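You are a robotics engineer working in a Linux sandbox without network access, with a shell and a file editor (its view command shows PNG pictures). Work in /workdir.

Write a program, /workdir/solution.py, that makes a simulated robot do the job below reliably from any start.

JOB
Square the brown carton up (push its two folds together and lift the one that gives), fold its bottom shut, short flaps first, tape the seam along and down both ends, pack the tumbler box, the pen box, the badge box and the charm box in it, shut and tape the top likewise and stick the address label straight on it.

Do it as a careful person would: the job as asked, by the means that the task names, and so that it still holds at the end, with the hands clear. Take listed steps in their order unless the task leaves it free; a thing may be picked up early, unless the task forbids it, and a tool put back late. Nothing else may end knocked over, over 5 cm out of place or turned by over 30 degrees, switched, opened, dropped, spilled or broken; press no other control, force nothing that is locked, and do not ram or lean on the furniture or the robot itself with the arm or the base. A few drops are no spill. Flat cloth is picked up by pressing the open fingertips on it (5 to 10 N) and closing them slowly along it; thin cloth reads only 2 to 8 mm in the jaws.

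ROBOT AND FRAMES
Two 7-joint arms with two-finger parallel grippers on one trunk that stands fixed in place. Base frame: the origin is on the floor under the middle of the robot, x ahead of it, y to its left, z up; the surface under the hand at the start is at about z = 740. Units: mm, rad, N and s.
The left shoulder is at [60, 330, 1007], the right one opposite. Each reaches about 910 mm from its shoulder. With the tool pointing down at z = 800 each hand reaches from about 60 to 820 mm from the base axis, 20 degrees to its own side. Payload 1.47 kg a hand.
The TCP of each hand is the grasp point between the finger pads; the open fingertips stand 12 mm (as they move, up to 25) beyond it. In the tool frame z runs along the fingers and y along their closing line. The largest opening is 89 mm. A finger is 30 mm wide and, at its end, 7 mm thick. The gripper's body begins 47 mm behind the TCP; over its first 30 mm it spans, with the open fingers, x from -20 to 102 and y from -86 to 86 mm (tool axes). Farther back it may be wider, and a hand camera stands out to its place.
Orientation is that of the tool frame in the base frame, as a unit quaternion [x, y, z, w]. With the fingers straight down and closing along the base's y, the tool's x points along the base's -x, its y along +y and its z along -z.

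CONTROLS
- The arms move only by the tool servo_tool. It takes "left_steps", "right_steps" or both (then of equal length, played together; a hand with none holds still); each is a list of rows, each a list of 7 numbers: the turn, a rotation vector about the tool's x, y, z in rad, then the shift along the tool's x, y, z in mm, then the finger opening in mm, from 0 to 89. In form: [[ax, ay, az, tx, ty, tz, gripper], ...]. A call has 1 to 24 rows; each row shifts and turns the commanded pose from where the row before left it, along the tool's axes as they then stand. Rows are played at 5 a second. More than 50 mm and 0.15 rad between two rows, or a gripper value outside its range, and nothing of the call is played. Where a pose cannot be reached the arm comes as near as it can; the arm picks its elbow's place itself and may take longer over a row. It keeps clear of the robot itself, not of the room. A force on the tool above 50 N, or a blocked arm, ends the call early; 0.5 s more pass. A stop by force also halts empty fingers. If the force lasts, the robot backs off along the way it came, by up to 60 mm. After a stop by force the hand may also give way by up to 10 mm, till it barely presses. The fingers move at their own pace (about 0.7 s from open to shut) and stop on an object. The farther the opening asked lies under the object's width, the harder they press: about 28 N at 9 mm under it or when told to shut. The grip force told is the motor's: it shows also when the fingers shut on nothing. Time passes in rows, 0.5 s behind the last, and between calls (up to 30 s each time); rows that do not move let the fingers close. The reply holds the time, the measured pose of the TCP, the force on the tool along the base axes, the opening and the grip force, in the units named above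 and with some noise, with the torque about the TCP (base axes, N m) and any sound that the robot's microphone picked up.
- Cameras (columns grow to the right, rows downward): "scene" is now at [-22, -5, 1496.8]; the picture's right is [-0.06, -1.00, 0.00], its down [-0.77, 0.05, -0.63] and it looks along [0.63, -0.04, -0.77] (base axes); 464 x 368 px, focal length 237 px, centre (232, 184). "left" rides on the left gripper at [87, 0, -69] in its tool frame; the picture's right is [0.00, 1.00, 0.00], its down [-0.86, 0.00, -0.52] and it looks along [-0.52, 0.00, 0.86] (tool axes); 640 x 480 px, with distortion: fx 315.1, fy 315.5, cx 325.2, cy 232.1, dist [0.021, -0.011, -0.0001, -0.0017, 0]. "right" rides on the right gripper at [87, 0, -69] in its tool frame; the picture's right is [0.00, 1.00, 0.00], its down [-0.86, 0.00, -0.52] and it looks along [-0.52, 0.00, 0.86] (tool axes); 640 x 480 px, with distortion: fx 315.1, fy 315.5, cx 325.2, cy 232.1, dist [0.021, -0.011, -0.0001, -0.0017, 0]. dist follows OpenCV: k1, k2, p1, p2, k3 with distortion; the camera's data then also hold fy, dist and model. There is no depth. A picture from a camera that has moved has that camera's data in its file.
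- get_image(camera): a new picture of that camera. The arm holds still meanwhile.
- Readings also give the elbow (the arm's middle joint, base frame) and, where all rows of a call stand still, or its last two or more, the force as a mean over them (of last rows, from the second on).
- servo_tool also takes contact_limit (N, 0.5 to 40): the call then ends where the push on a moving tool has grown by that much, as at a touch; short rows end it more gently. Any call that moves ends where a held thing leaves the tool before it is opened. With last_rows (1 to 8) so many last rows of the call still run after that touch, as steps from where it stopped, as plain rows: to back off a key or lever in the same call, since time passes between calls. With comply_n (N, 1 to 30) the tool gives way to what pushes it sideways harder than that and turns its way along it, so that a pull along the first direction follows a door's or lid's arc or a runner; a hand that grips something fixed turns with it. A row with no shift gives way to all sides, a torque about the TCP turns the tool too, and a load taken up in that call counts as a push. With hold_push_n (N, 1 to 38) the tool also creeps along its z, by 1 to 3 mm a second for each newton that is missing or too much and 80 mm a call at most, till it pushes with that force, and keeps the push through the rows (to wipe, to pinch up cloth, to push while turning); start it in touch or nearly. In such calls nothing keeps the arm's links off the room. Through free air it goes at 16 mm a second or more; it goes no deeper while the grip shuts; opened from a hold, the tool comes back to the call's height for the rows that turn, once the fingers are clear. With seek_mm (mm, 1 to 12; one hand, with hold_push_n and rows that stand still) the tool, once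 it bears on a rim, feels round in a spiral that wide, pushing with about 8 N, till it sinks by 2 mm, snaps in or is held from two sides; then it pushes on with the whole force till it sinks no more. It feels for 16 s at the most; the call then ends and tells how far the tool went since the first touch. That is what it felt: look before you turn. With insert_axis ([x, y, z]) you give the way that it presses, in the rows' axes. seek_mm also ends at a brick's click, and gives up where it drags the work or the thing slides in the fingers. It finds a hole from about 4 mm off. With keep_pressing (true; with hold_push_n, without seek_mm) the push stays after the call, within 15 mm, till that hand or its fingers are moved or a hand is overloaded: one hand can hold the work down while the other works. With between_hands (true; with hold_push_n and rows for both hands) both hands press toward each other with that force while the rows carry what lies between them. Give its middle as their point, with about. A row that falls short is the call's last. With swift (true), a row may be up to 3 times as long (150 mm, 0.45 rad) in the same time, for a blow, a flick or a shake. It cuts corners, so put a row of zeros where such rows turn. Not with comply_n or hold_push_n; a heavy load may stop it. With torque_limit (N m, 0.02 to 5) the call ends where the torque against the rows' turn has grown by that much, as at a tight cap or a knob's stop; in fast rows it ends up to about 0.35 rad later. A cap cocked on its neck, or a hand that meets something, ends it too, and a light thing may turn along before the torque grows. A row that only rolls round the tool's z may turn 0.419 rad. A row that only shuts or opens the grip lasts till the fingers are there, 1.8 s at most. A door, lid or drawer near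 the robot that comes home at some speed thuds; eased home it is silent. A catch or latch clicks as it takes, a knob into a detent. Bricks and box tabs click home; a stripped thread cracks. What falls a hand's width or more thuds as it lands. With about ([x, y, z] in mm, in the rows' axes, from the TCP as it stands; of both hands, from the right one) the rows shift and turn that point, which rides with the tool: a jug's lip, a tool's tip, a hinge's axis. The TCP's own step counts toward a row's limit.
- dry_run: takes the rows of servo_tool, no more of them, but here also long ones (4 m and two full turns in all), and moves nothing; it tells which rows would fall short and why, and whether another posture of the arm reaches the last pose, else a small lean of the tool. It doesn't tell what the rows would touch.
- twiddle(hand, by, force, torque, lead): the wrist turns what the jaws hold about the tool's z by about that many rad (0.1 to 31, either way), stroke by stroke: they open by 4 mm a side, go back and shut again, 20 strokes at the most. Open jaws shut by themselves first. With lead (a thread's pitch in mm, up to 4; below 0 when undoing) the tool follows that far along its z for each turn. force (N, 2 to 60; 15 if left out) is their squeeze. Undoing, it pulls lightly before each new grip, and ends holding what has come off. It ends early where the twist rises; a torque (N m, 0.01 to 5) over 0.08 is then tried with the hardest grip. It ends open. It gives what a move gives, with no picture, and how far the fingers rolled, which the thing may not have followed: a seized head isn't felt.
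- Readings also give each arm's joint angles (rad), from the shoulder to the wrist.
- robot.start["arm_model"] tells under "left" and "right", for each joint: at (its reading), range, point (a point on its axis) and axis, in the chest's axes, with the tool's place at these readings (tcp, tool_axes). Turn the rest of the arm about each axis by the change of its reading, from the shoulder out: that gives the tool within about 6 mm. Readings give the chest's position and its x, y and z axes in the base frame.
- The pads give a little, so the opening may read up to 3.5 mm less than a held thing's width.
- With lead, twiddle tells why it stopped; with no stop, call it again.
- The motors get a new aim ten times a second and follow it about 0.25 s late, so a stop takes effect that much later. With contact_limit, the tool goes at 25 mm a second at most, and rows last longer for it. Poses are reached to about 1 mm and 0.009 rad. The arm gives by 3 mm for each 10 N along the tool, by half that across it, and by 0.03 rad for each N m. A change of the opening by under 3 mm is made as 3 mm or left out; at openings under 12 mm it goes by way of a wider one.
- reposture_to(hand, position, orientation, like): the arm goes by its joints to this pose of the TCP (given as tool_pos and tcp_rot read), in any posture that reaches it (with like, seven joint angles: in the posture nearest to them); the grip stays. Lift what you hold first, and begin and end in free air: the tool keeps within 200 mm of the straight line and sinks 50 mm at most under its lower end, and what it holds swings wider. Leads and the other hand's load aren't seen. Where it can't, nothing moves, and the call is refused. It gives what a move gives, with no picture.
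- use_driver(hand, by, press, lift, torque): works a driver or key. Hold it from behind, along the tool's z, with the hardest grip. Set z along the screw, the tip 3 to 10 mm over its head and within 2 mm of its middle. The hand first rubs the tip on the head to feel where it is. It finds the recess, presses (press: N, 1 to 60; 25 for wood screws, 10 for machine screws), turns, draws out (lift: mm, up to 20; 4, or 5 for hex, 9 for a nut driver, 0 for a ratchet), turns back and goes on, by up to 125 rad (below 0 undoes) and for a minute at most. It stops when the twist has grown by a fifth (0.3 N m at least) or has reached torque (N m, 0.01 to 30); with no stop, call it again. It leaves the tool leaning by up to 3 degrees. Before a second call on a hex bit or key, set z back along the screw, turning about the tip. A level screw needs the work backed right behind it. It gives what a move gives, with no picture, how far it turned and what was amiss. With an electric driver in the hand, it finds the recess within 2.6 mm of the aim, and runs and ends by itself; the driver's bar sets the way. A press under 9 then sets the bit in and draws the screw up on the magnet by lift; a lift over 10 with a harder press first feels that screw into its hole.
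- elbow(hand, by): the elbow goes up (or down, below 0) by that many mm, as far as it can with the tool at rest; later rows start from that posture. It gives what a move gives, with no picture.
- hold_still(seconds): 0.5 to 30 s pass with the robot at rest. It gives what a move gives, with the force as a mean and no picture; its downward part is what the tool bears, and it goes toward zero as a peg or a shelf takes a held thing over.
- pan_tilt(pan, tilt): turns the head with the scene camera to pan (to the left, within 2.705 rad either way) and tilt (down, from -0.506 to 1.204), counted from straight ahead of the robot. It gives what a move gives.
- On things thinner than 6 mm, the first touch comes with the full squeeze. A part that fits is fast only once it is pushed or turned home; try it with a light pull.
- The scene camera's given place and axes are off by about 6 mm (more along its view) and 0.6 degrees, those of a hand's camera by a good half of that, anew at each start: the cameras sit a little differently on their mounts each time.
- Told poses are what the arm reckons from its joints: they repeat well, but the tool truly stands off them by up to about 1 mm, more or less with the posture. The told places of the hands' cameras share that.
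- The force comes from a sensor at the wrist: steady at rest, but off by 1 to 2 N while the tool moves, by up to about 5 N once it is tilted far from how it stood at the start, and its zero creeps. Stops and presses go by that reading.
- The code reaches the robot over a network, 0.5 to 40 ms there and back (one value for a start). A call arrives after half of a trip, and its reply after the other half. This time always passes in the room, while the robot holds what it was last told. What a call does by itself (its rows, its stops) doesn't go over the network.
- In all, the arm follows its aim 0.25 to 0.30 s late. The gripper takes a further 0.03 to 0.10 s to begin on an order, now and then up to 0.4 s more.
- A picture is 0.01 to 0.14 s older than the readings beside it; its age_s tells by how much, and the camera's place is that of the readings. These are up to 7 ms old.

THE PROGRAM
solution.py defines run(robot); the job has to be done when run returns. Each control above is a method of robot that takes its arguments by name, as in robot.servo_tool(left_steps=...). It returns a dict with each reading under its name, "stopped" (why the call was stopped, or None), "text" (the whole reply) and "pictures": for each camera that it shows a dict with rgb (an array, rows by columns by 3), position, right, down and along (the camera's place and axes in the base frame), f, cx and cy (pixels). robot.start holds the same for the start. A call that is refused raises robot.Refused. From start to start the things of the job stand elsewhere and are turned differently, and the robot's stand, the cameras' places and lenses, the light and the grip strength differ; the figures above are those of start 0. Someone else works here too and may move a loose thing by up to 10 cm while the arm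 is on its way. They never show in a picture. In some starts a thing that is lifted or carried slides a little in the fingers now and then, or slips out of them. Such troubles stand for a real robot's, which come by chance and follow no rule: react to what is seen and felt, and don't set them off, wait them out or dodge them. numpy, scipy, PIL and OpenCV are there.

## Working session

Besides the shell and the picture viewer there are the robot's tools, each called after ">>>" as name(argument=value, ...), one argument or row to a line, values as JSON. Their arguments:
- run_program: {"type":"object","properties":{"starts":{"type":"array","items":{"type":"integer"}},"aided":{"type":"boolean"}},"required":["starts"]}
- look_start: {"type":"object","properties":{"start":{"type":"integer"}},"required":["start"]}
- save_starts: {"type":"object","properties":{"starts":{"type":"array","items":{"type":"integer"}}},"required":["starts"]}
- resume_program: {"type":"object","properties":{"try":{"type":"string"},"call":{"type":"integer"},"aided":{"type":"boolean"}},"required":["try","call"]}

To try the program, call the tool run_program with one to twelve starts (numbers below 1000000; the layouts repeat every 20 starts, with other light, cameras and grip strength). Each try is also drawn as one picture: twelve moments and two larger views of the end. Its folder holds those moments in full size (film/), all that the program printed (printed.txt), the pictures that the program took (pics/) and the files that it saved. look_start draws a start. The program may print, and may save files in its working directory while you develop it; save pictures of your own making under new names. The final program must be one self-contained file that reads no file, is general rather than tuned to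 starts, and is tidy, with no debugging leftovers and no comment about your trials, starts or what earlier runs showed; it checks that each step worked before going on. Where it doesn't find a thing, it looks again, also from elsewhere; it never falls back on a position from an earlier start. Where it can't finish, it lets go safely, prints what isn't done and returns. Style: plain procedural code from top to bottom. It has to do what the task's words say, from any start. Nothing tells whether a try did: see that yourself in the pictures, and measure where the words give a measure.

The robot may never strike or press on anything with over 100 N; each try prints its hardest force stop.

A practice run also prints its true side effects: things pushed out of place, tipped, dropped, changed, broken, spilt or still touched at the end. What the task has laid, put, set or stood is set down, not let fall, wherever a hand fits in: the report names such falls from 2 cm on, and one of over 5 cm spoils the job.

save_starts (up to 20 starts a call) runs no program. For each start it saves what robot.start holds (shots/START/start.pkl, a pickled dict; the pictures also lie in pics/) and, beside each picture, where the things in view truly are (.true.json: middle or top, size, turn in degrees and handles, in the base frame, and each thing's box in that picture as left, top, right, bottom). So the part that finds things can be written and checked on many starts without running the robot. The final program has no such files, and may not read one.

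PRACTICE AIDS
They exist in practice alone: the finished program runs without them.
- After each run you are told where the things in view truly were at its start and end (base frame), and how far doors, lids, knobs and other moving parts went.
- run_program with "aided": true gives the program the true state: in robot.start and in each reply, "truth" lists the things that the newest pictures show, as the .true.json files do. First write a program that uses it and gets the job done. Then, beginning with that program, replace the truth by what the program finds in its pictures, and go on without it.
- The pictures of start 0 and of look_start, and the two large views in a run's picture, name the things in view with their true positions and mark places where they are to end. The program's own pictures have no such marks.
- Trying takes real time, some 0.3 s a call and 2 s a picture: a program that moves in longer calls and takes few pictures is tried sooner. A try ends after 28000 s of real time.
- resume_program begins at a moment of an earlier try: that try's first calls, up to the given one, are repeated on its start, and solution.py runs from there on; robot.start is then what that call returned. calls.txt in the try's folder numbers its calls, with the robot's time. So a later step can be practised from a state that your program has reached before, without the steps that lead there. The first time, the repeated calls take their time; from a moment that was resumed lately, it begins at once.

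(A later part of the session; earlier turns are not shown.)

```bash
cd /workdir; cmp solution.py tmp/solution_089.py && echo "solution = 089"; grep -v "^[0-9]* \(SPOT.* box\|back_off\|travel<look\)" runs/092_start1054/log.txt | awk '$1>690 && $1<850' | cut -c1-230 | head -75
```

```text
solution = 089
693 change_posture<change_posture l [436 -75 886] F[0.7 0.1 0.1] w45.3  
693 POSTURE left [ 0.1  0.1  0.2  1.8 -0.1  0.9  0. ] [ 1.1  0.2 -0.3  2.3  2.4  0.3  0.6] 
700 travel<turn_carton r [ 610 -379  887] F[ 0.6  0.4 -0.5] w45.6  
701 turn_carton<flip_carton l [441 -84 871] F[0.7 0.4 0.2] w45.3 r [ 605 -371  872] F[ 0.5 -0.2 -0.8] w45.6  
704 turn_carton<flip_carton l [448 -98 870] F[-11.9  16.3   7.3] w45.6 r [ 596 -360  873] F[ 11.6 -15.   -0.8] w45.6  
707 RESUMED ['left', 'right'] stopped in row 12 (right hand): the held thing left the tool; the comm [ 0.4  2.4 -0.7] [ 1.3 -2.  -1.4]
719 turn_carton<flip_carton l [464 -63 969] F[-1.7 16.6 -0.9] w45.0 r [ 510 -359  972] F[  3.1 -16.5  -1. ] w44.3  
719 turn_carton<flip_carton l [464 -63 969] F[-1.7 16.6 -0.9] w45.0 r [ 510 -359  972] F[  3.1 -16.5  -1. ] w44.3  
722 turn_carton<flip_carton l [448 -90 842] F[-6.8 15.9 -0.9] w45.0 r [ 592 -352  848] F[  8.  -16.1  -0.5] w45.0  
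723 turn_carton<flip_carton l [448 -90 839] F[-1.   3.   1.5] w43.7 r [ 592 -355  842] F[ 2.5 -2.9 -1.4] w42.8  STOP stopped in row 5 (left hand): the force on the tool changed by as much as was asked; the commanded pose now li
724 release_carton<turn_carton l [442 -78 839] F[1.  0.1 0. ] w43.1 r [ 599 -366  842] F[ 0.4  0.2 -0.6] w45.9  
725 release_carton<turn_carton l [430 -59 839] F[0.9 0.  0. ] w43.1 r [ 610 -384  843] F[ 0.8 -0.1 -0.9] w45.9  
727 change_posture<change_posture l [ 430  -60 1027] F[ 0.8  0.3 -0.3] w43.1  
731 change_posture<change_posture l [ 330  459 1020] F[0.9 0.2 0.3] w43.1  
731 POSTURE left [ 1.3  0.3 -0.5  2.3  2.5  0.5 -2.6] [ 0.5 -1.3 -0.7  2.7 -0.7  1.3 -0.9] 
736 SPOT v10 carton [ 609.7 -176.7] 114.6 form 0 UNCLEAR 
738 SPOT v11 carton [ 627.1 -163.3] 121.0 form 0 clear 
738 == tape_share
738    -> tape_share 0.2
742 travel<park r [ 330 -578 1020] F[ 0.8  0.  -0.5] w88.7  
746 == tape_share
746    -> tape_share 0.0
746 == tape_share
746    -> tape_share 0.0
746 == turn_carton
753 change_posture<change_posture l [548  -6 881] F[ 0.9  0.1 -0.1] w44.3  
753 POSTURE left [ 1.   0.2 -0.7  1.7  0.1  0.9 -0.1] [-0.1  0.8  0.7  2.4 -0.1 -1.  -1.2] 
770 change_posture<change_posture r [ 520 -303 1229] F[ 0.3  0.3 -1.4] w45.3  STOP the right arm fell short
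770    joints [[-0.03, 0.62, -0.72, 0.58, 1.17, 2.52, 3.06]] [array([ 729.7, -306.4,  881.1])] 71]
770 POSTURE right [-0.  -0.8 -0.7  2.5 -0.3  1.  -1.6] [-0.   0.6 -0.7  0.6  1.2  2.5  3.1] the right arm fell short
789 change_posture<change_posture r [ 521 -301 1228] F[ 0.3  0.1 -1.1] w45.3  STOP the right arm fell short
789    joints [[0.08, 0.72, -1.21, 0.6, 1.56, 2.64, 3.05]] [array([ 729.7, -306.4,  881.1])] 71]
789 POSTURE right [-0.   0.6 -0.7  0.6  1.2  2.5  3.1] [ 0.1  0.7 -1.2  0.6  1.6  2.6  3.1] the right arm fell short
809 change_posture<change_posture r [ 522 -301 1229] F[ 0.5 -0.2 -1.1] w45.3  STOP the right arm fell short
809    joints [[0.09, 0.71, -1.2, 0.6, 1.54, 2.63, 3.05]] [array([ 729.7, -306.4,  881.1])] 71]
809 POSTURE right [ 0.1  0.7 -1.2  0.6  1.6  2.6  3.1] [ 0.1  0.7 -1.2  0.6  1.5  2.6  3.1] the right arm fell short
827 change_posture<change_posture r [ 521 -300 1228] F[ 0.5  0.  -1. ] w45.3  STOP the right arm fell short
827    joints [[0.09, 0.72, -1.23, 0.6, 1.57, 2.64, 3.06]] [array([ 729.7, -306.4,  881.1])] 71]
827 POSTURE right [ 0.1  0.7 -1.2  0.6  1.5  2.6  3.1] [ 0.1  0.7 -1.2  0.6  1.6  2.6  3.1] the right arm fell short
827 RAISED turn_carton RuntimeError('a move was stopped: the right arm fell short') 
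830    joints [[0.09, 0.72, -1.22, 0.59, 1.57, 2.64, 3.06]] [array([ 520.7, -300.2, 1328.4])] 71]
830    joints [[0.09, 0.71, -1.22, 0.59, 1.57, 2.64, 3.06]] [array([ 520.7, -300.2, 1328.4])] 71]
834 travel<park l [ 328  459 1020] F[0.8 0.3 0.2] w44.3  
839 change_posture<change_posture r [ 578 -178 1139] F[ 0.2  0.2 -0.9] w88.7  
839 POSTURE right [ 0.1  0.7 -1.2  0.6  1.6  2.6  3.1] [ 0.7 -0.1 -0.4  1.8 -0.1  1.   0. ] 
839 SPOT v14 carton [ 628.2 -162.7] 121.4 form 0 clear 
839 == turn_carton
843 travel<turn_carton l [549  -6 881] F[ 0.5  0.3 -0.2] w44.3  
```

```bash
cd /workdir; cp -r src tmp/src_unfinished_recovery; cp tmp/src_089/p5_carton.py tmp/src_089/p6_tape.py src/; cmp solution.py tmp/solution_089.py && echo "solution.py is the tested version"; python3 -m py_compile solution.py && echo compiles; python3 src/undefined.py solution.py x; grep -nE "\bopen\(|pickle|imread|imwrite|truth|DUMP|\blog\(" solution.py; for s in $(seq 1045 1056); do echo "$s: $(tr '\n' ' ' < runs/089_start$s/printed.txt | cut -c1-200)"; done
```

```text
solution.py is the tested version
compiles
unused ['run']
1045: A stroke of tape was broken off: a move was stopped: the right arm fell short. The carton is packed, taped and labelled. 
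1046: The carton is packed, taped and labelled. 
1047: The carton is packed, taped and labelled. 
1048: The carton is packed, taped and labelled. 
1049: A stroke of tape was broken off: a move was stopped: stopped in row 10 (right hand): the held thing left the tool; the commanded pose is now the measured one. The carton is packed, taped and labelled.
1050: The carton is packed, taped and labelled. 
1051: The carton is packed, taped and labelled. 
1052: The carton is packed, taped and labelled. 
1053: The carton is packed, taped and labelled. 
1054: Stopped: the tumbler box could not be packed. Not done: packing the boxes, folding the top, taping the top, sticking the label on. 
1055: The carton is packed, taped and labelled. 
1056: The carton is packed, taped and labelled. 
```

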